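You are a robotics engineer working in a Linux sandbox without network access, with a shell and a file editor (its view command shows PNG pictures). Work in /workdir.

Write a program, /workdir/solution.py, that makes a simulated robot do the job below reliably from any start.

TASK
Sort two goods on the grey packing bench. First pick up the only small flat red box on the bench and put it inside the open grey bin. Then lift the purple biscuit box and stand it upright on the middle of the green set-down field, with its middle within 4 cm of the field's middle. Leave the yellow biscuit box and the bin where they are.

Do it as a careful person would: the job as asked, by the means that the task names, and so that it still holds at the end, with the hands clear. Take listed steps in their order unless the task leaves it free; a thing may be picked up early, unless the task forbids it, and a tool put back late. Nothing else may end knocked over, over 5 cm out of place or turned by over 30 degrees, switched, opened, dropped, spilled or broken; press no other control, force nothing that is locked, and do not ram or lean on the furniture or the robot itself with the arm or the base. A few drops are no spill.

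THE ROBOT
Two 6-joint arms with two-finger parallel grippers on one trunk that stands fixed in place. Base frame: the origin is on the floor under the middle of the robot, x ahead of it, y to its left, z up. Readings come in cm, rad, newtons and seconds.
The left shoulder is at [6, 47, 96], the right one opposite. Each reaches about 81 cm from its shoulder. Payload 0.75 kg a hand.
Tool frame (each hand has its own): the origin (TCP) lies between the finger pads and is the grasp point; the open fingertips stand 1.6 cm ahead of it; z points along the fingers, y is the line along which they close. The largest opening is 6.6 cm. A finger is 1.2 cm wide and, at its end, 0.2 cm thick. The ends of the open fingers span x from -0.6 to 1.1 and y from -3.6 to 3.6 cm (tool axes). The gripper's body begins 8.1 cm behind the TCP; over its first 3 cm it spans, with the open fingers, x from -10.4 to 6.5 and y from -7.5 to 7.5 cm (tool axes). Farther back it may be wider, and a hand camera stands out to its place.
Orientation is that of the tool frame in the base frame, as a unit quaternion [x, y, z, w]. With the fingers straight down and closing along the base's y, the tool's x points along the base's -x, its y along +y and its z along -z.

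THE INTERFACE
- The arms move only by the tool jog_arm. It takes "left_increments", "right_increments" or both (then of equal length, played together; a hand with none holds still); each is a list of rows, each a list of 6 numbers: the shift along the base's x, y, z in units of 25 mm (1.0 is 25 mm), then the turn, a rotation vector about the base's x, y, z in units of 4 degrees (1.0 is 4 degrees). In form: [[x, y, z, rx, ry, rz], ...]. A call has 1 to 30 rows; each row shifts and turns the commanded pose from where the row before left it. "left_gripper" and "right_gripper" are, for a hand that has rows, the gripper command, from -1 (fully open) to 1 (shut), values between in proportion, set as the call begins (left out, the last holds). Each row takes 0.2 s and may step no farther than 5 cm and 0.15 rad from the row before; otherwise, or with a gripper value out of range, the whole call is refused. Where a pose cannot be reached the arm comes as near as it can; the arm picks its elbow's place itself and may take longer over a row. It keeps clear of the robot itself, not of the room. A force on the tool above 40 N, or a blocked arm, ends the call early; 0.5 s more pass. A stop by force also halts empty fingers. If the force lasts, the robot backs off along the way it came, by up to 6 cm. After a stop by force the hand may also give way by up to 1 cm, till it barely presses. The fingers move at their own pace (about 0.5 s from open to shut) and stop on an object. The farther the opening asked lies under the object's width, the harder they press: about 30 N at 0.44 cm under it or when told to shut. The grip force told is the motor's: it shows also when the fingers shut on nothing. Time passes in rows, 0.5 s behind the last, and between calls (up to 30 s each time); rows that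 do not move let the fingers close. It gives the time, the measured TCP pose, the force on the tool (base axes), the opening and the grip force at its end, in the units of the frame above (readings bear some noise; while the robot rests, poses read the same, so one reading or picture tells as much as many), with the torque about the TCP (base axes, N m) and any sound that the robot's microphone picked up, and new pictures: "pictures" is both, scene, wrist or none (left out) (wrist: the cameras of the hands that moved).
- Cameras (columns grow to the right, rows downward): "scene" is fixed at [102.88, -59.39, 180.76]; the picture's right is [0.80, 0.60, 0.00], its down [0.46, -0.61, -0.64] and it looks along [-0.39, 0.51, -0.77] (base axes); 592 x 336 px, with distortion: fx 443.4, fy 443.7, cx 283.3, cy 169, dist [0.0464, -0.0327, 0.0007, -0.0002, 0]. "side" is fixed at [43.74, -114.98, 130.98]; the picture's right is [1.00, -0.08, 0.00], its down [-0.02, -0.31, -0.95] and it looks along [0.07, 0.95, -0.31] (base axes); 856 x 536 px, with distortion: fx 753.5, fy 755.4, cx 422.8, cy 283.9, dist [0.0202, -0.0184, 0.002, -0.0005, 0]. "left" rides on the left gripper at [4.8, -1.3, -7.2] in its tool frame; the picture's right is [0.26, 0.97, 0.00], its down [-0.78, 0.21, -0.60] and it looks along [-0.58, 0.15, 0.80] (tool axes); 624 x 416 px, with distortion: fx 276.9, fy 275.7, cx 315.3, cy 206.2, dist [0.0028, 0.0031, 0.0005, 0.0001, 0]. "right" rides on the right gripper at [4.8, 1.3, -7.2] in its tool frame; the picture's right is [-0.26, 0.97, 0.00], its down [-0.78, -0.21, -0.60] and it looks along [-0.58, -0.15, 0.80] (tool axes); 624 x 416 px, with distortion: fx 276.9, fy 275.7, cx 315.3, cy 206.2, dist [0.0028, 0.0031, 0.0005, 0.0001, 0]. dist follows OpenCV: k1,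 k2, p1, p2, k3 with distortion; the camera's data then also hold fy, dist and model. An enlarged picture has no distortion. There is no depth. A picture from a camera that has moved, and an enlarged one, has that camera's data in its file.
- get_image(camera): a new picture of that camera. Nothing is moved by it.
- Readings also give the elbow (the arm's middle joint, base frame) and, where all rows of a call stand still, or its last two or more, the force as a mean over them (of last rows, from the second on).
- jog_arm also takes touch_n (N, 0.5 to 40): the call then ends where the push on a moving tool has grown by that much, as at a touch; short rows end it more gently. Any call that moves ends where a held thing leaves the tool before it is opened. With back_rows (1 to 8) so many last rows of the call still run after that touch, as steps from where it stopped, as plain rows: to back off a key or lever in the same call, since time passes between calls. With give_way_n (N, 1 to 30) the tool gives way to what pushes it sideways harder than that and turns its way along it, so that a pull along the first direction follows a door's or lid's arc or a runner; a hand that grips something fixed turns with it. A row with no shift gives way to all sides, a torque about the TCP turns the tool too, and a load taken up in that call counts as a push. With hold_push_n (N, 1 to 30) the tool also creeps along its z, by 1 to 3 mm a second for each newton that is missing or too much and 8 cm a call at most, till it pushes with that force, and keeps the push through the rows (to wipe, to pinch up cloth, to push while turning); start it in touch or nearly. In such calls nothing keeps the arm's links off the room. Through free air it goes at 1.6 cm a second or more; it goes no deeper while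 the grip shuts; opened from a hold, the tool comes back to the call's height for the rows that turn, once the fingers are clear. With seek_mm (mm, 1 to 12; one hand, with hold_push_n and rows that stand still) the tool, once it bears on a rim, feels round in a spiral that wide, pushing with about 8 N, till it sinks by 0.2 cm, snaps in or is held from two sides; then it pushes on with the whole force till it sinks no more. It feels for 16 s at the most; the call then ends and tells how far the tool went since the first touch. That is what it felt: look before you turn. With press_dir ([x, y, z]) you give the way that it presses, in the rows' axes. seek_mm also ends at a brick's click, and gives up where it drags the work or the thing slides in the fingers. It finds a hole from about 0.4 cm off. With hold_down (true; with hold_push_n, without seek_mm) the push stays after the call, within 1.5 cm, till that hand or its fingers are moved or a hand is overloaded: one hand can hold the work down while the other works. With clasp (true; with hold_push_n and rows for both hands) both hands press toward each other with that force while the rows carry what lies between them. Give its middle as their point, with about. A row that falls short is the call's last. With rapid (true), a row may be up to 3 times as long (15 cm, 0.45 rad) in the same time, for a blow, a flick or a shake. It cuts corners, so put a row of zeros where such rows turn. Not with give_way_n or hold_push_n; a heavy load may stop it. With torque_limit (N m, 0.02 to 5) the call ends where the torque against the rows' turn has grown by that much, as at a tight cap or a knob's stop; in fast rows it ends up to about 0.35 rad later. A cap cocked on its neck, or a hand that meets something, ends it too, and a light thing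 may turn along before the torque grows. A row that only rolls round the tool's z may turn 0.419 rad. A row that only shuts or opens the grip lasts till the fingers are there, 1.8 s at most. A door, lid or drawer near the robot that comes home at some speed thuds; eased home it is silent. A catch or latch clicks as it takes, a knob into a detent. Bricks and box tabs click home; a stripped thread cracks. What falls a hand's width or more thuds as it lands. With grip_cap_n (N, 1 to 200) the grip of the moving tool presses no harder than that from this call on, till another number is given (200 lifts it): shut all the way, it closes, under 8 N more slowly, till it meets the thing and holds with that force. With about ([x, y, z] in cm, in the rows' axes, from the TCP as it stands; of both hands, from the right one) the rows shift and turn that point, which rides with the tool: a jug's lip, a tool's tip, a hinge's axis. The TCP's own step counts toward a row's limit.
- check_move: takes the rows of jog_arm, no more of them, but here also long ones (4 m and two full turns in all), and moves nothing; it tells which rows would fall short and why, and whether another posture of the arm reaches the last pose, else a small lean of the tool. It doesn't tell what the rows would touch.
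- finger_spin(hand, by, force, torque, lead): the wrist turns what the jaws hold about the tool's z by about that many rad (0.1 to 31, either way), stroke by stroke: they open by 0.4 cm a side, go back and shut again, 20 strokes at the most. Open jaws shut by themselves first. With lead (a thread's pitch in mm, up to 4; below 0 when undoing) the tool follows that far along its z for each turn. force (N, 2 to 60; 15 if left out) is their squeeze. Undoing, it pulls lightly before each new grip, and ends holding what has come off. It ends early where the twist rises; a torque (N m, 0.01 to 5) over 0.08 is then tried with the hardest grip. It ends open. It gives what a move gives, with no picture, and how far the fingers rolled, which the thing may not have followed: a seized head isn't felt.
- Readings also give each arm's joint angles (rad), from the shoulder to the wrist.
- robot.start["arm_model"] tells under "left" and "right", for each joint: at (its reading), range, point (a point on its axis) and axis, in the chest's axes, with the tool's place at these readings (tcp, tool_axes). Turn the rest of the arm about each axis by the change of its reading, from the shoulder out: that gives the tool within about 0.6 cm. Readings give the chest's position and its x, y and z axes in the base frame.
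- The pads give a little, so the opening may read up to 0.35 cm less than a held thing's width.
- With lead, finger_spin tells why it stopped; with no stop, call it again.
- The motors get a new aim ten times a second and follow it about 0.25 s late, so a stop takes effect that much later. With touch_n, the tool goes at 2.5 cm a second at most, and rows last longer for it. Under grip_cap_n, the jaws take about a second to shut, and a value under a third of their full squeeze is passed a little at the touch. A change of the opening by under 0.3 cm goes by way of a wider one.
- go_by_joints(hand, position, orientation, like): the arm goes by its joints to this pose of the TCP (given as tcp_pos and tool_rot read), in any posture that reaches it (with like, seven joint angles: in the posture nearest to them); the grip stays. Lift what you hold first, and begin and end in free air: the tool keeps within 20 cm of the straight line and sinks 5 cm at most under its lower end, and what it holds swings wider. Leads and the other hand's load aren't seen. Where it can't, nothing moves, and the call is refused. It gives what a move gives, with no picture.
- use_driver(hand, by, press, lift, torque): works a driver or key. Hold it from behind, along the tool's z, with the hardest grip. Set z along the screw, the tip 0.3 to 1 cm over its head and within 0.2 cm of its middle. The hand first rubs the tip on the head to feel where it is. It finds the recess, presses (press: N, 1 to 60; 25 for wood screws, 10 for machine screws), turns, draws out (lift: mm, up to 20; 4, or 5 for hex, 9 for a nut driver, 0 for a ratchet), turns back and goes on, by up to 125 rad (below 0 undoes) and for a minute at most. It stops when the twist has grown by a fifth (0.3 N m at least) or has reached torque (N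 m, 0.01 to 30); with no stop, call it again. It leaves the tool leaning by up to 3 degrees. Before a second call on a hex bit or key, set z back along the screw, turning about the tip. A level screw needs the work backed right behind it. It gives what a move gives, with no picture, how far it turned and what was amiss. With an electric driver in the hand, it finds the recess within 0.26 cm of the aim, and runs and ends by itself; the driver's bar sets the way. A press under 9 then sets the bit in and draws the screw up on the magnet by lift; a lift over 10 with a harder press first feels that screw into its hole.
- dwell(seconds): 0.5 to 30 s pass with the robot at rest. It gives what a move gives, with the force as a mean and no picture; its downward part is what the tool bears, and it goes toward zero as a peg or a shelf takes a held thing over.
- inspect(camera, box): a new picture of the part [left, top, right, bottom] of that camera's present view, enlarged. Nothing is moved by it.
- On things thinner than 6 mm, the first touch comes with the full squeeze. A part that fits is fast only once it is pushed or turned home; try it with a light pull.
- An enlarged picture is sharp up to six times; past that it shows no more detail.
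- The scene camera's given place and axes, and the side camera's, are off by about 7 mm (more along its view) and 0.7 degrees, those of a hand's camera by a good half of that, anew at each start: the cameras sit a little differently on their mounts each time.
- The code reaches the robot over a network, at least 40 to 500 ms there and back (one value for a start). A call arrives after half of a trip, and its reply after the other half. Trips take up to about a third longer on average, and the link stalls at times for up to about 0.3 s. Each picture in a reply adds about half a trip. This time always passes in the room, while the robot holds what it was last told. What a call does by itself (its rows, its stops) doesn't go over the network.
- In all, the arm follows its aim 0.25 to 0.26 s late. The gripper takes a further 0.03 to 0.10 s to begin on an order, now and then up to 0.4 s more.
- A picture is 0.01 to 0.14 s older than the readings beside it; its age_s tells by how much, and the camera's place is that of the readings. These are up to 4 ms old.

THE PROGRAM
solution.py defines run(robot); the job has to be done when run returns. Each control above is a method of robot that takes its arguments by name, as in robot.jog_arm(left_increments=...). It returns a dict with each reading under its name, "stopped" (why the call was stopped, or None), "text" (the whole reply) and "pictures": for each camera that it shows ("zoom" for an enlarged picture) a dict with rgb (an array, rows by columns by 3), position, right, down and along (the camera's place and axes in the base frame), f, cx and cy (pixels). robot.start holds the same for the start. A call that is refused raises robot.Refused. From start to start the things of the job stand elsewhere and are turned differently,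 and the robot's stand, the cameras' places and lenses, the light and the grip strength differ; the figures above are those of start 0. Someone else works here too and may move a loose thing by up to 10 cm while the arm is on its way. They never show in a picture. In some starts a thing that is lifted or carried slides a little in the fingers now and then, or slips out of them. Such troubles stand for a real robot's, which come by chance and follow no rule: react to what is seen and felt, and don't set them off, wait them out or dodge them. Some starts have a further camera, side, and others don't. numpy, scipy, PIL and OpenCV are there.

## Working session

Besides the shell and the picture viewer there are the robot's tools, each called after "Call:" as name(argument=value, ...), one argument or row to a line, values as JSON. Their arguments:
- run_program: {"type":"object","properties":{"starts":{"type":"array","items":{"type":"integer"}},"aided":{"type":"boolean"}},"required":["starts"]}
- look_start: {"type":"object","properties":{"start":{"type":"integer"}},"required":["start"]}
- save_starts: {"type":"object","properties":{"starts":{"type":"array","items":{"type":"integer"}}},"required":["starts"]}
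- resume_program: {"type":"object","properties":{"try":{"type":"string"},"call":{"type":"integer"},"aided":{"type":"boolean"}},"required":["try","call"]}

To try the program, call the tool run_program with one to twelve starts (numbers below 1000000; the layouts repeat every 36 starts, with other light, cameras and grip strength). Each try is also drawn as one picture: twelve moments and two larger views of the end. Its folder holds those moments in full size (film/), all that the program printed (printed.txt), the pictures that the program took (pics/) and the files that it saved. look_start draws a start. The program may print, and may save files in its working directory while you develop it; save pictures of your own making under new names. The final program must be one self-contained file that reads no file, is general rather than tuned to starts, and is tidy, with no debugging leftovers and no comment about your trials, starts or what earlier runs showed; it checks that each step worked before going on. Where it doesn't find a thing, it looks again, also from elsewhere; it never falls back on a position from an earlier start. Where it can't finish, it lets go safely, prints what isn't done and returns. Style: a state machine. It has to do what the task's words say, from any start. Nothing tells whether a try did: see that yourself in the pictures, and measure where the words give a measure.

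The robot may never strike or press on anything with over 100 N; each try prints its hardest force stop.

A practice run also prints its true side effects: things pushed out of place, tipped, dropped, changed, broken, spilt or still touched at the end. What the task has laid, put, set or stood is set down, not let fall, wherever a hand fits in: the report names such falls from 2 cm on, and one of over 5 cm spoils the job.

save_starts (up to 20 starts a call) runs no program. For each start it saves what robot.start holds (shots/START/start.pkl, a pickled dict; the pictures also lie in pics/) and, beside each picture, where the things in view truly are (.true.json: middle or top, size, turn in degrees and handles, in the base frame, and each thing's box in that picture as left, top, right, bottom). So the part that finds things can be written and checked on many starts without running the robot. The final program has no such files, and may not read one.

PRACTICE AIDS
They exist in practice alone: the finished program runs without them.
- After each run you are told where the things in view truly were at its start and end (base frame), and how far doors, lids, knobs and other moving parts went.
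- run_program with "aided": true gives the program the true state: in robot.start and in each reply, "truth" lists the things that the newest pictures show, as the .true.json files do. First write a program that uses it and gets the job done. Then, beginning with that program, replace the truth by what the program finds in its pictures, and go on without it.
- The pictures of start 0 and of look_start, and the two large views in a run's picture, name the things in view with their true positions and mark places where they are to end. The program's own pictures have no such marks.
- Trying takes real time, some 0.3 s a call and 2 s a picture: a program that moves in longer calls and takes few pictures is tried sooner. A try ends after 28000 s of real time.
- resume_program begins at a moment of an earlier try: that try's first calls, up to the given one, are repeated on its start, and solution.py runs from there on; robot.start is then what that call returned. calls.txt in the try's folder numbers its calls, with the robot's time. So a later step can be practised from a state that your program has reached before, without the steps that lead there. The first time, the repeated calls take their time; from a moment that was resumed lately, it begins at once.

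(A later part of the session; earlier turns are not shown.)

Call:
run_program(
  starts=[3602,3605,3608,3611,3614,3617,3620,3623,3626,3629,3632,3635],
)

```text
start 3602: the program ran to its end; ended at 292 s after 164 calls; force stops 0; side effects: none; picture: runs/035_start3602/film.png
truly, at the start (base frame, cm): small red box middle [34.0, -23.2, 88.5], turned 163.0 degrees; grey order bin middle [65.3, 8.1, 81.2], turned 88.0 degrees; biscuit box middle [34.0, -23.2, 82.0], turned 73.0 degrees; green set-down field top [64.5, -18.0, 76.5], turned -90.0 degrees
truly, at the end (base frame, cm): small red box middle [62.5, 6.0, 78.0], turned 7.0 degrees; grey order bin middle [65.3, 8.1, 81.2], turned 88.0 degrees; biscuit box middle [64.2, -18.4, 82.0], turned 178.0 degrees; green set-down field top [64.5, -18.0, 76.5], turned -90.0 degrees
truly, parts that move: start button slides from 0 (shut) to 5 (open) mm: -0 at the start, -0 to -0 on the way, -0 at the end; stop button slides from 0 (shut) to 5 (open) mm: -0 at the start, -0 to -0 on the way, -0 at the end; shipping box lid turns from 0 (shut) to 112 (open) degrees: -0 at the start, -0 to -0 on the way, -0 at the end; reset button slides from 0 (shut) to 5 (open) mm: -0 at the start, -0 to -0 on the way, -0 at the end
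stand_biscuit: the right arm was stopped: stopped in row 9 (right hand): the held thing left the tool; the commanded pose is now the measured one
The red box is in the bin and the purple box stands on the field.

start 3605: the program ran to its end; ended at 244 s after 128 calls; force stops 0; side effects: none; picture: runs/035_start3605/film.png
truly, at the start (base frame, cm): small red box middle [48.1, -28.8, 88.5], turned -44.0 degrees; grey order bin middle [64.8, 9.9, 81.2], turned -114.0 degrees; biscuit box middle [48.1, -28.8, 82.0], turned -134.0 degrees; green set-down field top [59.5, -18.0, 76.5], turned -90.0 degrees
truly, at the end (base frame, cm): small red box middle [62.6, 10.7, 78.0], turned 159.0 degrees; grey order bin middle [64.8, 9.9, 81.2], turned -114.0 degrees; biscuit box middle [58.8, -19.2, 82.0], turned -120.0 degrees; green set-down field top [59.5, -18.0, 76.5], turned -90.0 degrees
truly, parts that move: start button slides from 0 (shut) to 5 (open) mm: -0 at the start, -0 to -0 on the way, -0 at the end; shipping box lid turns from 0 (shut) to 112 (open) degrees: -0 at the start, -0 to -0 on the way, -0 at the end; stop button slides from 0 (shut) to 5 (open) mm: -0 at the start, -0 to -0 on the way, -0 at the end; jog button slides from 0 (shut) to 5 (open) mm: -0 at the start, -0 to -0 on the way, -0 at the end; main switch turns from 0 (shut) to 90 (open) degrees: 90 at the start, 90 to 90 on the way, 90 at the end; reset button slides from 0 (shut) to 5 (open) mm: -0 at the start, -0 to -0 on the way, -0 at the end; lane selector turns from -60 (shut) to 60 (open) degrees: -60 at the start, -60 to -60 on the way, -60 at the end; emergency stop knob slides from 0 (shut) to 13 (open) mm: 0 at the start, 0 to 0 on the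 way, 0 at the end
The red box is in the bin and the purple box stands on the field.

start 3608: the program ran to its end; ended at 211 s after 124 calls; force stops 0; side effects: none; picture: runs/035_start3608/film.png
truly, at the start (base frame, cm): small red box middle [34.1, -24.7, 88.5], turned -175.0 degrees; grey order bin middle [47.6, 10.8, 81.2], turned -3.0 degrees; biscuit box middle [34.1, -24.7, 82.0], turned 95.0 degrees; green set-down field top [59.5, -13.0, 76.5], turned -90.0 degrees
truly, at the end (base frame, cm): small red box middle [48.7, 13.6, 78.0], turned 87.0 degrees; grey order bin middle [47.6, 10.8, 81.2], turned -3.0 degrees; biscuit box middle [60.4, -12.6, 82.0], turned 67.0 degrees; green set-down field top [59.5, -13.0, 76.5], turned -90.0 degrees; biscuit box middle [57.0, 44.3, 82.0], turned -84.0 degrees
truly, parts that move: start button slides from 0 (shut) to 5 (open) mm: -0 at the start, -0 to -0 on the way, -0 at the end; stop button slides from 0 (shut) to 5 (open) mm: -0 at the start, -0 to -0 on the way, -0 at the end; jog button slides from 0 (shut) to 5 (open) mm: -0 at the start, -0 to -0 on the way, -0 at the end; shipping box lid turns from 0 (shut) to 112 (open) degrees: -0 at the start, -0 to -0 on the way, -0 at the end; main switch turns from 0 (shut) to 90 (open) degrees: 90 at the start, 90 to 90 on the way, 90 at the end; reset button slides from 0 (shut) to 5 (open) mm: -0 at the start, -0 to -0 on the way, -0 at the end; lane selector turns from -60 (shut) to 60 (open) degrees: -60 at the start, -60 to -60 on the way, -60 at the end; emergency stop knob slides from 0 (shut) to 13 (open) mm: 0 at the start, 0 to 0 on the way, 0 at the end
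The red box is in the bin and the purple box stands on the field.

start 3611: the program ran to its end; ended at 218 s after 121 calls; force stops 0; side effects: none; picture: runs/035_start3611/film.png
truly, at the start (base frame, cm): small red box middle [29.3, -6.7, 88.5], turned -11.0 degrees; grey order bin middle [36.1, 16.2, 81.2], turned 92.0 degrees; biscuit box middle [29.3, -6.7, 82.0], turned -101.0 degrees; green set-down field top [54.5, -13.0, 76.5], turned -90.0 degrees
truly, at the end (base frame, cm): small red box middle [37.1, 15.8, 78.0], turned 7.0 degrees; grey order bin middle [36.1, 16.2, 81.2], turned 92.0 degrees; biscuit box middle [54.7, -12.8, 82.0], turned -118.0 degrees; green set-down field top [54.5, -13.0, 76.5], turned -90.0 degrees; biscuit box middle [47.0, 54.0, 82.0], turned -84.0 degrees
truly, parts that move: start button slides from 0 (shut) to 5 (open) mm: -0 at the start, -0 to -0 on the way, -0 at the end; shipping box lid turns from 0 (shut) to 112 (open) degrees: -0 at the start, -0 to -0 on the way, -0 at the end; stop button slides from 0 (shut) to 5 (open) mm: -0 at the start, -0 to -0 on the way, -0 at the end; main switch turns from 0 (shut) to 90 (open) degrees: 90 at the start, 90 to 90 on the way, 90 at the end; jog button slides from 0 (shut) to 5 (open) mm: -0 at the start, -0 to -0 on the way, -0 at the end; lane selector turns from -60 (shut) to 60 (open) degrees: -60 at the start, -60 to -60 on the way, -60 at the end; reset button slides from 0 (shut) to 5 (open) mm: -0 at the start, -0 to -0 on the way, -0 at the end
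The red box is in the bin and the purple box stands on the field.

start 3614: the program ran to its end; ended at 380 s after 186 calls; force stops 0; side effects: none; picture: runs/035_start3614/film.png
truly, at the start (base frame, cm): small red box middle [45.9, -7.6, 88.5], turned 133.0 degrees; grey order bin middle [57.3, 29.4, 81.2], turned 137.0 degrees; biscuit box middle [45.9, -7.6, 82.0], turned 43.0 degrees; green set-down field top [64.5, -23.0, 76.5], turned -90.0 degrees
truly, at the end (base frame, cm): small red box middle [54.9, 26.2, 78.0], turned -133.0 degrees; grey order bin middle [57.4, 29.4, 81.2], turned 137.0 degrees; biscuit box middle [65.0, -22.5, 82.0], turned -5.0 degrees; green set-down field top [64.5, -23.0, 76.5], turned -90.0 degrees
truly, parts that move: shipping box lid turns from 0 (shut) to 112 (open) degrees: -0 at the start, -0 to -0 on the way, -0 at the end; start button slides from 0 (shut) to 5 (open) mm: -0 at the start, -0 to -0 on the way, -0 at the end; stop button slides from 0 (shut) to 5 (open) mm: -0 at the start, -0 to -0 on the way, -0 at the end; main switch turns from 0 (shut) to 90 (open) degrees: 90 at the start, 90 to 90 on the way, 90 at the end; jog button slides from 0 (shut) to 5 (open) mm: -0 at the start, -0 to -0 on the way, -0 at the end; lane selector turns from -60 (shut) to 60 (open) degrees: -60 at the start, -60 to -60 on the way, -60 at the end; reset button slides from 0 (shut) to 5 (open) mm: -0 at the start, -0 to -0 on the way, -0 at the end; direction selector turns from -45 (shut) to 45 (open) degrees: 45 at the start, 45 to 45 on the way, 45 at the end
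grip_biscuit: the right arm was stopped: stopped in row 8 (right hand): the held thing left the tool; the commanded pose is now the measured one
The red box is in the bin and the purple box stands on the field.

start 3617: the program ran to its end; ended at 172 s after 108 calls; force stops 0; side effects: none; picture: runs/035_start3617/film.png
truly, at the start (base frame, cm): small red box middle [37.9, -5.8, 88.5], turned 117.0 degrees; grey order bin middle [51.4, 21.6, 81.2], turned -74.0 degrees; biscuit box middle [37.9, -5.8, 82.0], turned 27.0 degrees; green set-down field top [59.5, -18.0, 76.5], turned -90.0 degrees
truly, at the end (base frame, cm): small red box middle [53.9, 21.2, 78.0], turned -162.0 degrees; grey order bin middle [51.4, 21.6, 81.2], turned -74.0 degrees; biscuit box middle [59.3, -18.0, 82.0], turned -5.0 degrees; green set-down field top [59.5, -18.0, 76.5], turned -90.0 degrees; biscuit box middle [57.0, 56.5, 82.0], turned -84.0 degrees
truly, parts that move: check scale tare button slides from 0 (shut) to 2 (open) mm: -0 at the start, -0 to -0 on the way, -0 at the end; shipping box lid turns from 0 (shut) to 112 (open) degrees: -0 at the start, -0 to -0 on the way, -0 at the end; start button slides from 0 (shut) to 5 (open) mm: -0 at the start, -0 to -0 on the way, -0 at the end; stop button slides from 0 (shut) to 5 (open) mm: -0 at the start, -0 to -0 on the way, -0 at the end; main switch turns from 0 (shut) to 90 (open) degrees: 90 at the start, 90 to 90 on the way, 90 at the end; jog button slides from 0 (shut) to 5 (open) mm: -0 at the start, -0 to -0 on the way, -0 at the end; reset button slides from 0 (shut) to 5 (open) mm: -0 at the start, -0 to -0 on the way, -0 at the end; lane selector turns from -60 (shut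) to 60 (open) degrees: -60 at the start, -60 to -60 on the way, -60 at the end
The red box is in the bin and the purple box stands on the field.

start 3620: the program ran to its end; ended at 173 s after 107 calls; force stops 0; side effects: none; picture: runs/035_start3620/film.png
truly, at the start (base frame, cm): small red box middle [35.2, -27.0, 88.5], turned -99.0 degrees; grey order bin middle [59.3, 7.7, 81.2], turned -120.0 degrees; biscuit box middle [35.2, -27.0, 82.0], turned 171.0 degrees; green set-down field top [59.5, -23.0, 76.5], turned -90.0 degrees; start button middle [74.0, -43.8, 82.9], slid to -0.0 (shut 0.0, open 0.5); stop button middle [74.0, -50.0, 82.9], slid to -0.0 (shut 0.0, open 0.5); jog button middle [74.0, -56.2, 82.9], slid to -0.0 (shut 0.0, open 0.5)
truly, at the end (base frame, cm): small red box middle [54.6, 10.2, 78.0], turned -29.0 degrees; grey order bin middle [59.3, 7.7, 81.2], turned -120.0 degrees; biscuit box middle [59.1, -23.3, 82.0], turned 179.0 degrees
truly, parts that move: start button slides from 0 (shut) to 5 (open) mm: -0 at the start, -0 to -0 on the way, -0 at the end; stop button slides from 0 (shut) to 5 (open) mm: -0 at the start, -0 to -0 on the way, -0 at the end; jog button slides from 0 (shut) to 5 (open) mm: -0 at the start, -0 to -0 on the way, -0 at the end; check scale tare button slides from 0 (shut) to 2 (open) mm: -0 at the start, -0 to -0 on the way, -0 at the end; shipping box lid turns from 0 (shut) to 112 (open) degrees: -0 at the start, -0 to -0 on the way, -0 at the end; main switch turns from 0 (shut) to 90 (open) degrees: 90 at the start, 90 to 90 on the way, 90 at the end; reset button slides from 0 (shut) to 5 (open) mm: -0 at the start, -0 to -0 on the way, -0 at the end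; lane selector turns from -60 (shut) to 60 (open) degrees: -60 at the start, -60 to -60 on the way, -60 at the end
The red box is in the bin and the purple box stands on the field.

start 3623: the program ran to its end; ended at 358 s after 235 calls; force stops 0; side effects: none; picture: runs/035_start3623/film.png
truly, at the start (base frame, cm): small red box middle [47.1, -2.8, 88.5], turned -58.0 degrees; grey order bin middle [45.7, 28.1, 81.2], turned 152.0 degrees; biscuit box middle [47.1, -2.8, 82.0], turned -148.0 degrees; green set-down field top [59.5, -23.0, 76.5], turned -90.0 degrees
truly, at the end (base frame, cm): small red box middle [47.7, 30.6, 78.0], turned -113.0 degrees; grey order bin middle [45.7, 28.1, 81.2], turned 152.0 degrees; biscuit box middle [59.6, -23.5, 82.0], turned -180.0 degrees; green set-down field top [59.5, -23.0, 76.5], turned -90.0 degrees; biscuit box middle [57.0, 54.4, 82.0], turned -84.0 degrees
truly, parts that move: shipping box lid turns from 0 (shut) to 112 (open) degrees: -0 at the start, -0 to -0 on the way, -0 at the end; check scale tare button slides from 0 (shut) to 2 (open) mm: -0 at the start, -0 to -0 on the way, -0 at the end; start button slides from 0 (shut) to 5 (open) mm: -0 at the start, -0 to -0 on the way, -0 at the end; stop button slides from 0 (shut) to 5 (open) mm: -0 at the start, -0 to -0 on the way, -0 at the end; main switch turns from 0 (shut) to 90 (open) degrees: 90 at the start, 90 to 90 on the way, 90 at the end; jog button slides from 0 (shut) to 5 (open) mm: -0 at the start, -0 to -0 on the way, -0 at the end; lane selector turns from -60 (shut) to 60 (open) degrees: -60 at the start, -60 to -60 on the way, -60 at the end; reset button slides from 0 (shut) to 5 (open)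 mm: -0 at the start, -0 to -0 on the way, -0 at the end
The purple box has slid in the fingers and is put back.
grip_biscuit: the right arm was stopped: stopped in row 8 (right hand): the held thing left the tool; the commanded pose is now the measured one
The purple box has slid in the fingers and is put back.
check_lift: the right arm was stopped: stopped in row 1 (right hand): the held thing left the tool; the commanded pose is now the measured one
The purple box has slid in the fingers and is put back.
The red box is in the bin and the purple box stands on the field.

start 3626: the program ran to its end; ended at 196 s after 137 calls; force stops 0; side effects: none; picture: runs/035_start3626/film.png
truly, at the start (base frame, cm): small red box middle [43.4, -12.1, 88.5], turned -52.0 degrees; grey order bin middle [49.2, 18.2, 81.2], turned 58.0 degrees; biscuit box middle [43.4, -12.1, 82.0], turned -142.0 degrees; green set-down field top [64.5, -18.0, 76.5], turned -90.0 degrees
truly, at the end (base frame, cm): small red box middle [48.7, 18.0, 78.0], turned -33.0 degrees; grey order bin middle [49.2, 18.2, 81.2], turned 58.0 degrees; biscuit box middle [64.6, -18.7, 82.0], turned 178.0 degrees; green set-down field top [64.5, -18.0, 76.5], turned -90.0 degrees
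truly, parts that move: shipping box lid turns from 0 (shut) to 112 (open) degrees: -0 at the start, -0 to -0 on the way, -0 at the end; start button slides from 0 (shut) to 5 (open) mm: -0 at the start, -0 to -0 on the way, -0 at the end; stop button slides from 0 (shut) to 5 (open) mm: -0 at the start, -0 to -0 on the way, -0 at the end; main switch turns from 0 (shut) to 90 (open) degrees: 90 at the start, 90 to 90 on the way, 90 at the end; jog button slides from 0 (shut) to 5 (open) mm: -0 at the start, -0 to -0 on the way, -0 at the end; lane selector turns from -60 (shut) to 60 (open) degrees: -60 at the start, -60 to -60 on the way, -60 at the end; reset button slides from 0 (shut) to 5 (open) mm: -0 at the start, -0 to -0 on the way, -0 at the end
The purple box has slid in the fingers and is put back.
check_lift: the right arm was stopped: stopped in row 1 (right hand): the held thing left the tool; the commanded pose is now the measured one
The red box is in the bin and the purple box stands on the field.

start 3629: the program ran to its end; ended at 190 s after 107 calls; force stops 0; side effects: none; picture: runs/035_start3629/film.png
truly, at the start (base frame, cm): small red box middle [38.8, -13.7, 88.5], turned 122.0 degrees; grey order bin middle [44.1, 19.7, 81.2], turned 97.0 degrees; biscuit box middle [38.8, -13.7, 82.0], turned 32.0 degrees; green set-down field top [59.5, -23.0, 76.5], turned -90.0 degrees
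truly, at the end (base frame, cm): small red box middle [44.5, 19.3, 78.0], turned -173.0 degrees; grey order bin middle [44.2, 19.7, 81.2], turned 97.0 degrees; biscuit box middle [59.9, -22.3, 82.0], turned 3.0 degrees; green set-down field top [59.5, -23.0, 76.5], turned -90.0 degrees; biscuit box middle [57.0, 47.9, 82.0], turned -84.0 degrees
truly, parts that move: check scale tare button slides from 0 (shut) to 2 (open) mm: -0 at the start, -0 to -0 on the way, -0 at the end; shipping box lid turns from 0 (shut) to 112 (open) degrees: -0 at the start, -0 to -0 on the way, -0 at the end; start button slides from 0 (shut) to 5 (open) mm: -0 at the start, -0 to -0 on the way, -0 at the end; stop button slides from 0 (shut) to 5 (open) mm: -0 at the start, -0 to -0 on the way, -0 at the end; main switch turns from 0 (shut) to 90 (open) degrees: 90 at the start, 90 to 90 on the way, 90 at the end; jog button slides from 0 (shut) to 5 (open) mm: -0 at the start, -0 to -0 on the way, -0 at the end; lane selector turns from -60 (shut) to 60 (open) degrees: -60 at the start, -60 to -60 on the way, -60 at the end; reset button slides from 0 (shut) to 5 (open) mm: -0 at the start, -0 to -0 on the way, -0 at the end
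The red box is in the bin and the purple box stands on the field.

start 3632: the program ran to its end; ended at 211 s after 121 calls; force stops 0; side effects: none; picture: runs/035_start3632/film.png
truly, at the start (base frame, cm): small red box middle [36.3, -13.1, 88.5], turned -114.0 degrees; grey order bin middle [46.1, 13.2, 81.2], turned 77.0 degrees; biscuit box middle [36.3, -13.1, 82.0], turned 156.0 degrees; green set-down field top [64.5, -18.0, 76.5], turned -90.0 degrees
truly, at the end (base frame, cm): small red box middle [46.2, 13.5, 78.0], turned -13.0 degrees; grey order bin middle [46.1, 13.2, 81.2], turned 77.0 degrees; biscuit box middle [65.0, -17.0, 82.0], turned -178.0 degrees; green set-down field top [64.5, -18.0, 76.5], turned -90.0 degrees
truly, parts that move: shipping box lid turns from 0 (shut) to 112 (open) degrees: -0 at the start, -0 to -0 on the way, -0 at the end; start button slides from 0 (shut) to 5 (open) mm: -0 at the start, -0 to -0 on the way, -0 at the end; stop button slides from 0 (shut) to 5 (open) mm: -0 at the start, -0 to -0 on the way, -0 at the end; main switch turns from 0 (shut) to 90 (open) degrees: 90 at the start, 90 to 90 on the way, 90 at the end; jog button slides from 0 (shut) to 5 (open) mm: -0 at the start, -0 to -0 on the way, -0 at the end; lane selector turns from -60 (shut) to 60 (open) degrees: -60 at the start, -60 to -60 on the way, -60 at the end; reset button slides from 0 (shut) to 5 (open) mm: -0 at the start, -0 to -0 on the way, -0 at the end
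The red box is in the bin and the purple box stands on the field.

start 3635: the program ran to its end; ended at 227 s after 129 calls; force stops 0; side effects: none; picture: runs/035_start3635/film.png
truly, at the start (base frame, cm): small red box middle [33.9, -5.7, 88.5], turned -26.0 degrees; grey order bin middle [39.0, 16.4, 81.2], turned 77.0 degrees; biscuit box middle [33.9, -5.7, 82.0], turned -116.0 degrees; green set-down field top [54.5, -13.0, 76.5], turned -90.0 degrees
truly, at the end (base frame, cm): small red box middle [38.9, 16.6, 78.0], turned -21.0 degrees; grey order bin middle [39.0, 16.4, 81.2], turned 77.0 degrees; biscuit box middle [54.8, -13.3, 82.0], turned 179.0 degrees; green set-down field top [54.5, -13.0, 76.5], turned -90.0 degrees; biscuit box middle [47.5, 54.0, 82.0], turned -84.0 degrees
truly, parts that move: start button slides from 0 (shut) to 5 (open) mm: -0 at the start, -0 to -0 on the way, -0 at the end; shipping box lid turns from 0 (shut) to 112 (open) degrees: -0 at the start, -0 to -0 on the way, -0 at the end; stop button slides from 0 (shut) to 5 (open) mm: -0 at the start, -0 to -0 on the way, -0 at the end; main switch turns from 0 (shut) to 90 (open) degrees: 90 at the start, 90 to 90 on the way, 90 at the end; jog button slides from 0 (shut) to 5 (open) mm: -0 at the start, -0 to -0 on the way, -0 at the end; lane selector turns from -60 (shut) to 60 (open) degrees: -60 at the start, -60 to -60 on the way, -60 at the end; reset button slides from 0 (shut) to 5 (open) mm: -0 at the start, -0 to -0 on the way, -0 at the end
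The red box is in the bin and the purple box stands on the field.
```

Call:
run_program(
  starts=[3637,3640,3643,3646,3649,3652,3655,3658,3661,3664,3667,3670],
)

```text
start 3637: the program ran to its end; ended at 207 s after 122 calls; force stops 0; side effects: none; picture: runs/036_start3637/film.png
truly, at the start (base frame, cm): small red box middle [47.1, -20.8, 88.5], turned -131.0 degrees; grey order bin middle [47.9, 9.3, 81.2], turned 175.0 degrees; biscuit box middle [47.1, -20.8, 82.0], turned 139.0 degrees; green set-down field top [59.5, -18.0, 76.5], turned -90.0 degrees
truly, at the end (base frame, cm): small red box middle [48.9, 11.8, 78.0], turned -96.0 degrees; grey order bin middle [47.9, 9.3, 81.2], turned 175.0 degrees; biscuit box middle [59.9, -18.3, 82.0], turned -180.0 degrees; green set-down field top [59.5, -18.0, 76.5], turned -90.0 degrees
truly, parts that move: start button slides from 0 (shut) to 5 (open) mm: -0 at the start, -0 to -0 on the way, -0 at the end; stop button slides from 0 (shut) to 5 (open) mm: -0 at the start, -0 to -0 on the way, -0 at the end; jog button slides from 0 (shut) to 5 (open) mm: -0 at the start, -0 to -0 on the way, -0 at the end; reset button slides from 0 (shut) to 5 (open) mm: -0 at the start, -0 to -0 on the way, -0 at the end; shipping box lid turns from 0 (shut) to 112 (open) degrees: -0 at the start, -0 to -0 on the way, -0 at the end; main switch turns from 0 (shut) to 90 (open) degrees: 90 at the start, 90 to 90 on the way, 90 at the end; lane selector turns from -60 (shut) to 60 (open) degrees: -60 at the start, -60 to -60 on the way, -60 at the end
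The red box is in the bin and the purple box stands on the field.

start 3640: the program ran to its end; ended at 218 s after 120 calls; force stops 0; side effects: none; picture: runs/036_start3640/film.png
truly, at the start (base frame, cm): small red box middle [33.8, -18.0, 88.5], turned -41.0 degrees; grey order bin middle [42.3, 13.2, 81.2], turned 162.0 degrees; biscuit box middle [33.8, -18.0, 82.0], turned -131.0 degrees; green set-down field top [59.5, -23.0, 76.5], turned -90.0 degrees; start button middle [74.0, -43.8, 82.9], slid to -0.0 (shut 0.0, open 0.5); stop button middle [74.0, -50.0, 82.9], slid to -0.0 (shut 0.0, open 0.5); shipping box lid middle [79.2, -23.0, 85.3], turned to -0.0 degrees (shut 0.0, open 112.0)
truly, at the end (base frame, cm): small red box middle [42.4, 12.8, 78.0], turned -110.0 degrees; grey order bin middle [42.3, 13.1, 81.2], turned 162.0 degrees; biscuit box middle [59.6, -23.1, 82.0], turned -176.0 degrees; green set-down field top [59.5, -23.0, 76.5], turned -90.0 degrees; biscuit box middle [57.0, 48.9, 82.0], turned -84.0 degrees
truly, parts that move: start button slides from 0 (shut) to 5 (open) mm: -0 at the start, -0 to -0 on the way, -0 at the end; stop button slides from 0 (shut) to 5 (open) mm: -0 at the start, -0 to -0 on the way, -0 at the end; shipping box lid turns from 0 (shut) to 112 (open) degrees: -0 at the start, -0 to -0 on the way, -0 at the end; main switch turns from 0 (shut) to 90 (open) degrees: 90 at the start, 90 to 90 on the way, 90 at the end; jog button slides from 0 (shut) to 5 (open) mm: -0 at the start, -0 to -0 on the way, -0 at the end; lane selector turns from -60 (shut) to 60 (open) degrees: -60 at the start, -60 to -60 on the way, -60 at the end; reset button slides from 0 (shut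) to 5 (open) mm: -0 at the start, -0 to -0 on the way, -0 at the end
The red box is in the bin and the purple box stands on the field.

start 3643: the program ran to its end; ended at 206 s after 128 calls; force stops 0; side effects: none; picture: runs/036_start3643/film.png
truly, at the start (base frame, cm): small red box middle [41.6, -2.9, 88.5], turned 41.0 degrees; grey order bin middle [53.7, 37.9, 81.2], turned -18.0 degrees; biscuit box middle [41.6, -2.9, 82.0], turned -49.0 degrees; green set-down field top [59.5, -13.0, 76.5], turned -90.0 degrees
truly, at the end (base frame, cm): small red box middle [53.5, 40.3, 78.0], turned 73.0 degrees; grey order bin middle [53.7, 37.9, 81.2], turned -18.0 degrees; biscuit box middle [59.9, -12.8, 82.0], turned -118.0 degrees; green set-down field top [59.5, -13.0, 76.5], turned -90.0 degrees
truly, parts that move: jog button slides from 0 (shut) to 5 (open) mm: -0 at the start, -0 to -0 on the way, -0 at the end; reset button slides from 0 (shut) to 5 (open) mm: -0 at the start, -0 to -0 on the way, -0 at the end; stop button slides from 0 (shut) to 5 (open) mm: -0 at the start, -0 to -0 on the way, -0 at the end; emergency stop knob slides from 0 (shut) to 13 (open) mm: 0 at the start, 0 to 0 on the way, 0 at the end; start button slides from 0 (shut) to 5 (open) mm: -0 at the start, -0 to -0 on the way, -0 at the end; front clamp lever turns from -25 (shut) to 25 (open) degrees: -25 at the start, -25 to -25 on the way, -25 at the end; lane selector turns from -60 (shut) to 60 (open) degrees: -60 at the start, -60 to -60 on the way, -60 at the end; main switch turns from 0 (shut) to 90 (open) degrees: 90 at the start, 90 to 90 on the way, 90 at the end
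The red box is in the bin and the purple box stands on the field.

start 3646: the program ran to its end; ended at 212 s after 120 calls; force stops 0; side effects: none; picture: runs/036_start3646/film.png
truly, at the start (base frame, cm): small red box middle [38.0, -22.4, 88.5], turned -47.0 degrees; grey order bin middle [61.7, 2.4, 81.2], turned 17.0 degrees; biscuit box middle [38.0, -22.4, 82.0], turned -137.0 degrees; green set-down field top [64.5, -23.0, 76.5], turned -90.0 degrees
truly, at the end (base frame, cm): small red box middle [61.0, 4.8, 78.0], turned -83.0 degrees; grey order bin middle [61.7, 2.4, 81.2], turned 17.0 degrees; biscuit box middle [63.7, -23.1, 82.0], turned -136.0 degrees; green set-down field top [64.5, -23.0, 76.5], turned -90.0 degrees
truly, parts that move: start button slides from 0 (shut) to 5 (open) mm: -0 at the start, -0 to -0 on the way, -0 at the end; stop button slides from 0 (shut) to 5 (open) mm: -0 at the start, -0 to -0 on the way, -0 at the end; shipping box lid turns from 0 (shut) to 112 (open) degrees: -0 at the start, -0 to -0 on the way, -0 at the end; jog button slides from 0 (shut) to 5 (open) mm: -0 at the start, -0 to -0 on the way, -0 at the end; main switch turns from 0 (shut) to 90 (open) degrees: 90 at the start, 90 to 90 on the way, 90 at the end; reset button slides from 0 (shut) to 5 (open) mm: -0 at the start, -0 to -0 on the way, -0 at the end; lane selector turns from -60 (shut) to 60 (open) degrees: -60 at the start, -60 to -60 on the way, -60 at the end
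The red box is in the bin and the purple box stands on the field.

start 3649: the program ran to its end; ended at 335 s after 186 calls; force stops 0; side effects: none; picture: runs/036_start3649/film.png
truly, at the start (base frame, cm): small red box middle [29.3, 5.2, 88.5], turned 70.0 degrees; grey order bin middle [40.0, 29.8, 81.2], turned 42.0 degrees; biscuit box middle [29.3, 5.2, 82.0], turned -20.0 degrees; green set-down field top [54.5, -23.0, 76.5], turned -90.0 degrees
truly, at the end (base frame, cm): small red box middle [40.8, 29.4, 78.0], turned -39.0 degrees; grey order bin middle [40.0, 29.8, 81.2], turned 42.0 degrees; biscuit box middle [55.9, -25.3, 82.0], turned -92.0 degrees; green set-down field top [54.5, -23.0, 76.5], turned -90.0 degrees; biscuit box middle [52.0, 60.1, 82.0], turned -84.0 degrees
truly, parts that move: shipping box lid turns from 0 (shut) to 112 (open) degrees: -0 at the start, -0 to -0 on the way, -0 at the end; start button slides from 0 (shut) to 5 (open) mm: -0 at the start, -0 to -0 on the way, -0 at the end; stop button slides from 0 (shut) to 5 (open) mm: -0 at the start, -0 to -0 on the way, -0 at the end; main switch turns from 0 (shut) to 90 (open) degrees: 90 at the start, 90 to 90 on the way, 90 at the end; jog button slides from 0 (shut) to 5 (open) mm: -0 at the start, -0 to -0 on the way, -0 at the end; lane selector turns from -60 (shut) to 60 (open) degrees: -60 at the start, -60 to -60 on the way, -60 at the end; reset button slides from 0 (shut) to 5 (open) mm: -0 at the start, -0 to -0 on the way, -0 at the end; direction selector turns from -45 (shut) to 45 (open) degrees: 45 at the start, 45 to 45 on the way, 45 at the end
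The red box is in the bin and the purple box stands on the field.

start 3652: the program ran to its end; ended at 205 s after 119 calls; force stops 0; side effects: none; picture: runs/036_start3652/film.png
truly, at the start (base frame, cm): small red box middle [27.7, -13.3, 88.5], turned 30.0 degrees; grey order bin middle [44.8, 26.2, 81.2], turned -135.0 degrees; biscuit box middle [27.7, -13.3, 82.0], turned -60.0 degrees; green set-down field top [54.5, -18.0, 76.5], turned -90.0 degrees
truly, at the end (base frame, cm): small red box middle [45.2, 25.5, 78.0], turned 137.0 degrees; grey order bin middle [44.8, 26.2, 81.2], turned -135.0 degrees; biscuit box middle [54.5, -17.9, 82.0], turned 5.0 degrees; green set-down field top [54.5, -18.0, 76.5], turned -90.0 degrees; biscuit box middle [52.0, 58.4, 82.0], turned -84.0 degrees
truly, parts that move: start button slides from 0 (shut) to 5 (open) mm: -0 at the start, -0 to -0 on the way, -0 at the end; shipping box lid turns from 0 (shut) to 112 (open) degrees: -0 at the start, -0 to -0 on the way, -0 at the end; stop button slides from 0 (shut) to 5 (open) mm: -0 at the start, -0 to -0 on the way, -0 at the end; jog button slides from 0 (shut) to 5 (open) mm: -0 at the start, -0 to -0 on the way, -0 at the end
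The red box is in the bin and the purple box stands on the field.

start 3655: the program ran to its end; ended at 174 s after 108 calls; force stops 0; side effects: none; picture: runs/036_start3655/film.png
truly, at the start (base frame, cm): small red box middle [31.1, -30.8, 88.5], turned 119.0 degrees; grey order bin middle [45.2, 10.6, 81.2], turned 17.0 degrees; biscuit box middle [31.1, -30.8, 82.0], turned 29.0 degrees; green set-down field top [59.5, -18.0, 76.5], turned -90.0 degrees
truly, at the end (base frame, cm): small red box middle [46.2, 5.3, 78.0], turned 113.0 degrees; grey order bin middle [45.2, 10.6, 81.2], turned 17.0 degrees; biscuit box middle [59.7, -18.2, 82.0], turned 179.0 degrees; green set-down field top [59.5, -18.0, 76.5], turned -90.0 degrees
truly, parts that move: jog button slides from 0 (shut) to 5 (open) mm: -0 at the start, -0 to -0 on the way, -0 at the end; start button slides from 0 (shut) to 5 (open) mm: -0 at the start, -0 to -0 on the way, -0 at the end; reset button slides from 0 (shut) to 5 (open) mm: -0 at the start, -0 to -0 on the way, -0 at the end; emergency stop knob slides from 0 (shut) to 13 (open) mm: 0 at the start, 0 to 0 on the way, 0 at the end; lane selector turns from -60 (shut) to 60 (open) degrees: -60 at the start, -60 to -60 on the way, -60 at the end; front clamp lever turns from -25 (shut) to 25 (open) degrees: -25 at the start, -25 to -25 on the way, -25 at the end; direction selector turns from -45 (shut) to 45 (open) degrees: 45 at the start, 45 to 45 on the way, 45 at the end; shipping box lid turns from 0 (shut) to 112 (open) degrees: -0 at the start, -0 to -0 on the way, -0 at the end
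The red box is in the bin and the purple box stands on the field.

start 3658: the program ran to its end; ended at 209 s after 127 calls; force stops 0; side effects: none; picture: runs/036_start3658/film.png
truly, at the start (base frame, cm): small red box middle [48.4, -13.8, 88.5], turned 42.0 degrees; grey order bin middle [57.3, 21.0, 81.2], turned 144.0 degrees; biscuit box middle [48.4, -13.8, 82.0], turned -48.0 degrees; green set-down field top [64.5, -13.0, 76.5], turned -90.0 degrees
truly, at the end (base frame, cm): small red box middle [53.6, 15.6, 78.0], turned -129.0 degrees; grey order bin middle [57.4, 21.0, 81.2], turned 144.0 degrees; biscuit box middle [64.8, -12.9, 82.0], turned 2.0 degrees; green set-down field top [64.5, -13.0, 76.5], turned -90.0 degrees; biscuit box middle [56.1, 54.0, 82.0], turned -84.0 degrees
truly, parts that move: front clamp lever turns from -25 (shut) to 25 (open) degrees: -25 at the start, -25 to -25 on the way, -25 at the end; emergency stop knob slides from 0 (shut) to 13 (open) mm: 0 at the start, 0 to 0 on the way, 0 at the end; reset button slides from 0 (shut) to 5 (open) mm: -0 at the start, -0 to -0 on the way, -0 at the end; jog button slides from 0 (shut) to 5 (open) mm: -0 at the start, -0 to -0 on the way, -0 at the end; stop button slides from 0 (shut) to 5 (open) mm: -0 at the start, -0 to -0 on the way, -0 at the end; start button slides from 0 (shut) to 5 (open) mm: -0 at the start, -0 to -0 on the way, -0 at the end; lane selector turns from -60 (shut) to 60 (open) degrees: -60 at the start, -60 to -60 on the way, -60 at the end; direction selector turns from -45 (shut) to 45 (open) degrees: 45 at the start, 45 to 45 on the way, 45 at the end
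The red box is in the bin and the purple box stands on the field.

start 3661: the program ran to its end; ended at 188 s after 126 calls; force stops 0; side effects: none; picture: runs/036_start3661/film.png
truly, at the start (base frame, cm): small red box middle [54.8, -5.0, 88.5], turned 90.0 degrees; grey order bin middle [56.4, 15.9, 81.2], turned -105.0 degrees; biscuit box middle [54.8, -5.0, 82.0], turned 0.0 degrees; green set-down field top [64.5, -18.0, 76.5], turned -90.0 degrees
truly, at the end (base frame, cm): small red box middle [56.1, 15.9, 78.0], turned 165.0 degrees; grey order bin middle [56.4, 15.9, 81.2], turned -105.0 degrees; biscuit box middle [64.7, -18.6, 82.0], turned -2.0 degrees; green set-down field top [64.5, -18.0, 76.5], turned -90.0 degrees
truly, parts that move: start button slides from 0 (shut) to 5 (open) mm: -0 at the start, -0 to -0 on the way, -0 at the end; shipping box lid turns from 0 (shut) to 112 (open) degrees: -0 at the start, -0 to -0 on the way, -0 at the end; stop button slides from 0 (shut) to 5 (open) mm: -0 at the start, -0 to -0 on the way, -0 at the end; main switch turns from 0 (shut) to 90 (open) degrees: 90 at the start, 90 to 90 on the way, 90 at the end; jog button slides from 0 (shut) to 5 (open) mm: -0 at the start, -0 to -0 on the way, -0 at the end; lane selector turns from -60 (shut) to 60 (open) degrees: -60 at the start, -60 to -60 on the way, -60 at the end; reset button slides from 0 (shut) to 5 (open) mm: -0 at the start, -0 to -0 on the way, -0 at the end
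The red box is in the bin and the purple box stands on the field.

start 3664: the program ran to its end; ended at 196 s after 127 calls; force stops 0; side effects: none; picture: runs/036_start3664/film.png
truly, at the start (base frame, cm): small red box middle [35.9, -24.6, 88.5], turned 161.0 degrees; grey order bin middle [63.4, 15.2, 81.2], turned -139.0 degrees; biscuit box middle [35.9, -24.6, 82.0], turned 71.0 degrees; green set-down field top [59.5, -18.0, 76.5], turned -90.0 degrees
truly, at the end (base frame, cm): small red box middle [60.4, 19.0, 78.0], turned 133.0 degrees; grey order bin middle [63.4, 15.2, 81.2], turned -139.0 degrees; biscuit box middle [59.1, -18.7, 82.0], turned 179.0 degrees; green set-down field top [59.5, -18.0, 76.5], turned -90.0 degrees; biscuit box middle [57.0, 43.2, 82.0], turned -84.0 degrees
truly, parts that move: start button slides from 0 (shut) to 5 (open) mm: -0 at the start, -0 to -0 on the way, -0 at the end; stop button slides from 0 (shut) to 5 (open) mm: -0 at the start, -0 to -0 on the way, -0 at the end; jog button slides from 0 (shut) to 5 (open) mm: -0 at the start, -0 to -0 on the way, -0 at the end; reset button slides from 0 (shut) to 5 (open) mm: -0 at the start, -0 to -0 on the way, -0 at the end; main switch turns from 0 (shut) to 90 (open) degrees: 90 at the start, 90 to 90 on the way, 90 at the end; lane selector turns from -60 (shut) to 60 (open) degrees: -60 at the start, -60 to -60 on the way, -60 at the end; shipping box lid turns from 0 (shut) to 112 (open) degrees: -0 at the start, -0 to -0 on the way, -0 at the end; emergency stop knob slides from 0 (shut) to 13 (open) mm: 0 at the start, 0 to 0 on the way, 0 at the end
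The red box is in the bin and the purple box stands on the field.

start 3667: the program ran to its end; ended at 313 s after 174 calls; force stops 0; side effects: none; picture: runs/036_start3667/film.png
truly, at the start (base frame, cm): small red box middle [53.1, 0.1, 88.5], turned 68.0 degrees; grey order bin middle [41.6, 28.2, 81.2], turned -48.0 degrees; biscuit box middle [53.1, 0.1, 82.0], turned -22.0 degrees; green set-down field top [59.5, -18.0, 76.5], turned -90.0 degrees
truly, at the end (base frame, cm): small red box middle [41.8, 26.9, 78.0], turned -139.0 degrees; grey order bin middle [41.6, 28.2, 81.2], turned -48.0 degrees; biscuit box middle [59.7, -18.5, 82.0], turned -2.0 degrees; green set-down field top [59.5, -18.0, 76.5], turned -90.0 degrees; biscuit box middle [57.0, 62.2, 82.0], turned -84.0 degrees
truly, parts that move: shipping box lid turns from 0 (shut) to 112 (open) degrees: -0 at the start, -0 to -0 on the way, -0 at the end; start button slides from 0 (shut) to 5 (open) mm: -0 at the start, -0 to -0 on the way, -0 at the end
The red box is in the bin and the purple box stands on the field.

start 3670: the program ran to its end; ended at 148 s after 102 calls; force stops 0; side effects: none; picture: runs/036_start3670/film.png
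truly, at the start (base frame, cm): small red box middle [33.3, -31.0, 88.5], turned -88.0 degrees; grey order bin middle [48.0, 9.4, 81.2], turned -24.0 degrees; biscuit box middle [33.3, -31.0, 82.0], turned -178.0 degrees; green set-down field top [54.5, -18.0, 76.5], turned -90.0 degrees; start button middle [69.0, -38.8, 82.9], slid to -0.0 (shut 0.0, open 0.5); stop button middle [69.0, -45.0, 82.9], slid to -0.0 (shut 0.0, open 0.5)
truly, at the end (base frame, cm): small red box middle [47.5, 5.6, 78.0], turned -114.0 degrees; grey order bin middle [48.0, 9.4, 81.2], turned -24.0 degrees; biscuit box middle [54.6, -18.9, 82.0], turned -180.0 degrees; green set-down field top [54.5, -18.0, 76.5], turned -90.0 degrees; biscuit box middle [52.0, 39.1, 82.0], turned -84.0 degrees
truly, parts that move: start button slides from 0 (shut) to 5 (open) mm: -0 at the start, -0 to -0 on the way, -0 at the end; stop button slides from 0 (shut) to 5 (open) mm: -0 at the start, -0 to -0 on the way, -0 at the end; jog button slides from 0 (shut) to 5 (open) mm: -0 at the start, -0 to -0 on the way, -0 at the end; reset button slides from 0 (shut) to 5 (open) mm: -0 at the start, -0 to -0 on the way, -0 at the end; emergency stop knob slides from 0 (shut) to 13 (open) mm: 0 at the start, 0 to 0 on the way, 0 at the end; front clamp lever turns from -25 (shut) to 25 (open) degrees: -25 at the start, -25 to -25 on the way, -25 at the end; lane selector turns from -60 (shut) to 60 (open) degrees: -60 at the start, -60 to -60 on the way, -60 at the end; main switch turns from 0 (shut) to 90 (open) degrees: 90 at the start, 90 to 90 on the way, 90 at the end
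The red box is in the bin and the purple box stands on the field.
```

View /workdir/runs/036_start3649/film.png

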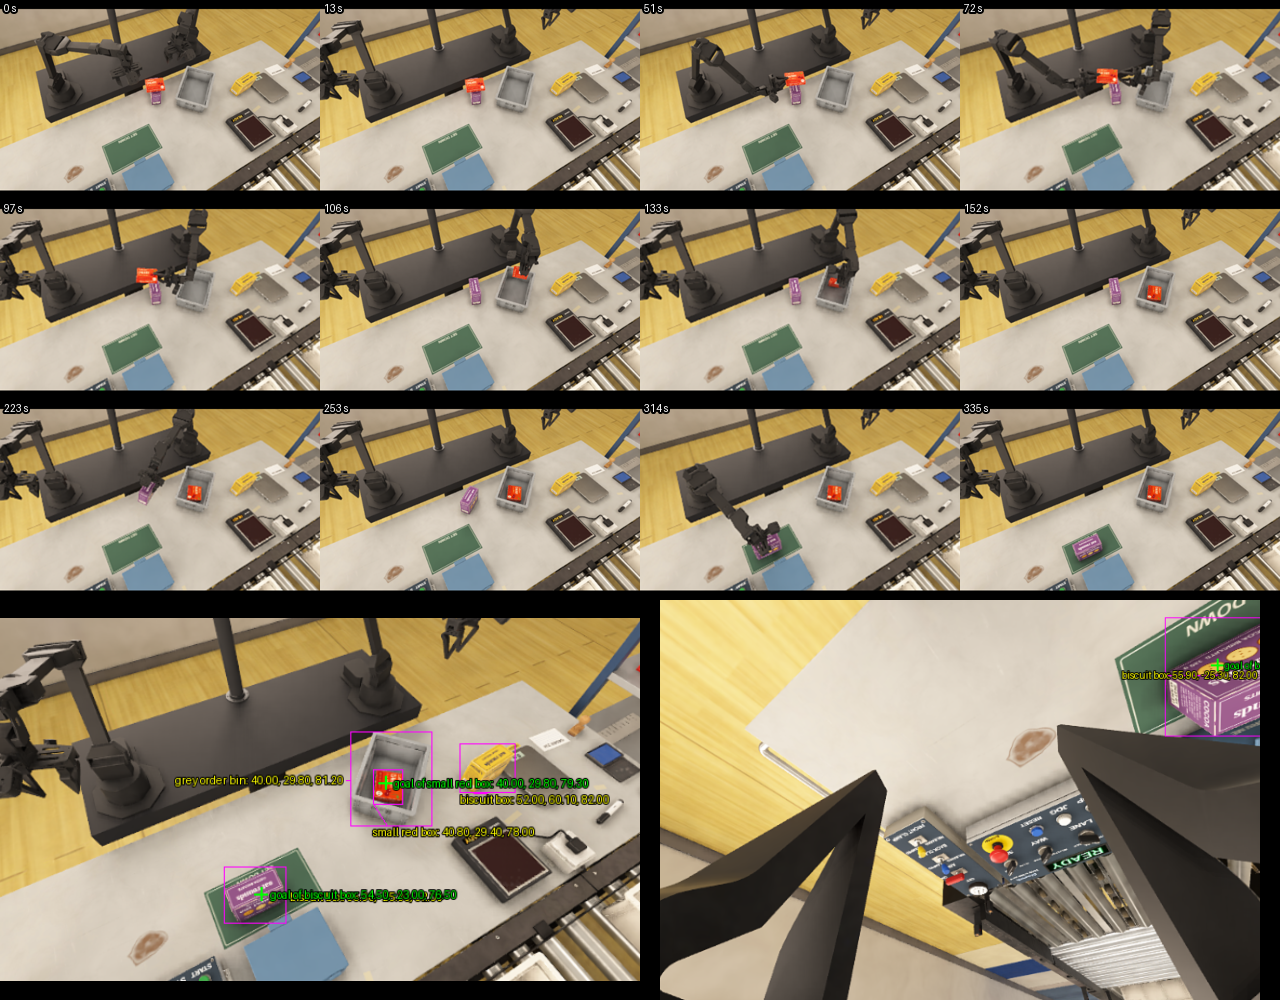

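```bash
cd /workdir; md5sum solution.py dev/sol.py runs/036_start3649/solution.py runs/034_start3600/solution.py; echo "tries with a slip-out:"; grep -c "held thing left" runs/03[456]_*/printed.txt | grep -v ":0"; echo "slides:"; grep -c "has slid" runs/03[456]_*/printed.txt | grep -v ":0"; echo "moved:"; grep -l "no longer where\|does not see\|has been moved" runs/03[456]_*/printed.txt
```

```text
c5994aec21a46966c7cf56890c1754da  solution.py
c5994aec21a46966c7cf56890c1754da  dev/sol.py
c5994aec21a46966c7cf56890c1754da  runs/036_start3649/solution.py
c5994aec21a46966c7cf56890c1754da  runs/034_start3600/solution.py
tries with a slip-out:
runs/034_start3609/printed.txt:2
runs/034_start3633/printed.txt:1
runs/035_start3602/printed.txt:1
runs/035_start3614/printed.txt:1
runs/035_start3623/printed.txt:2
runs/035_start3626/printed.txt:1
slides:
runs/034_start3609/printed.txt:1
runs/035_start3623/printed.txt:3
runs/035_start3626/printed.txt:1
moved:
runs/034_start3630/printed.txt
```

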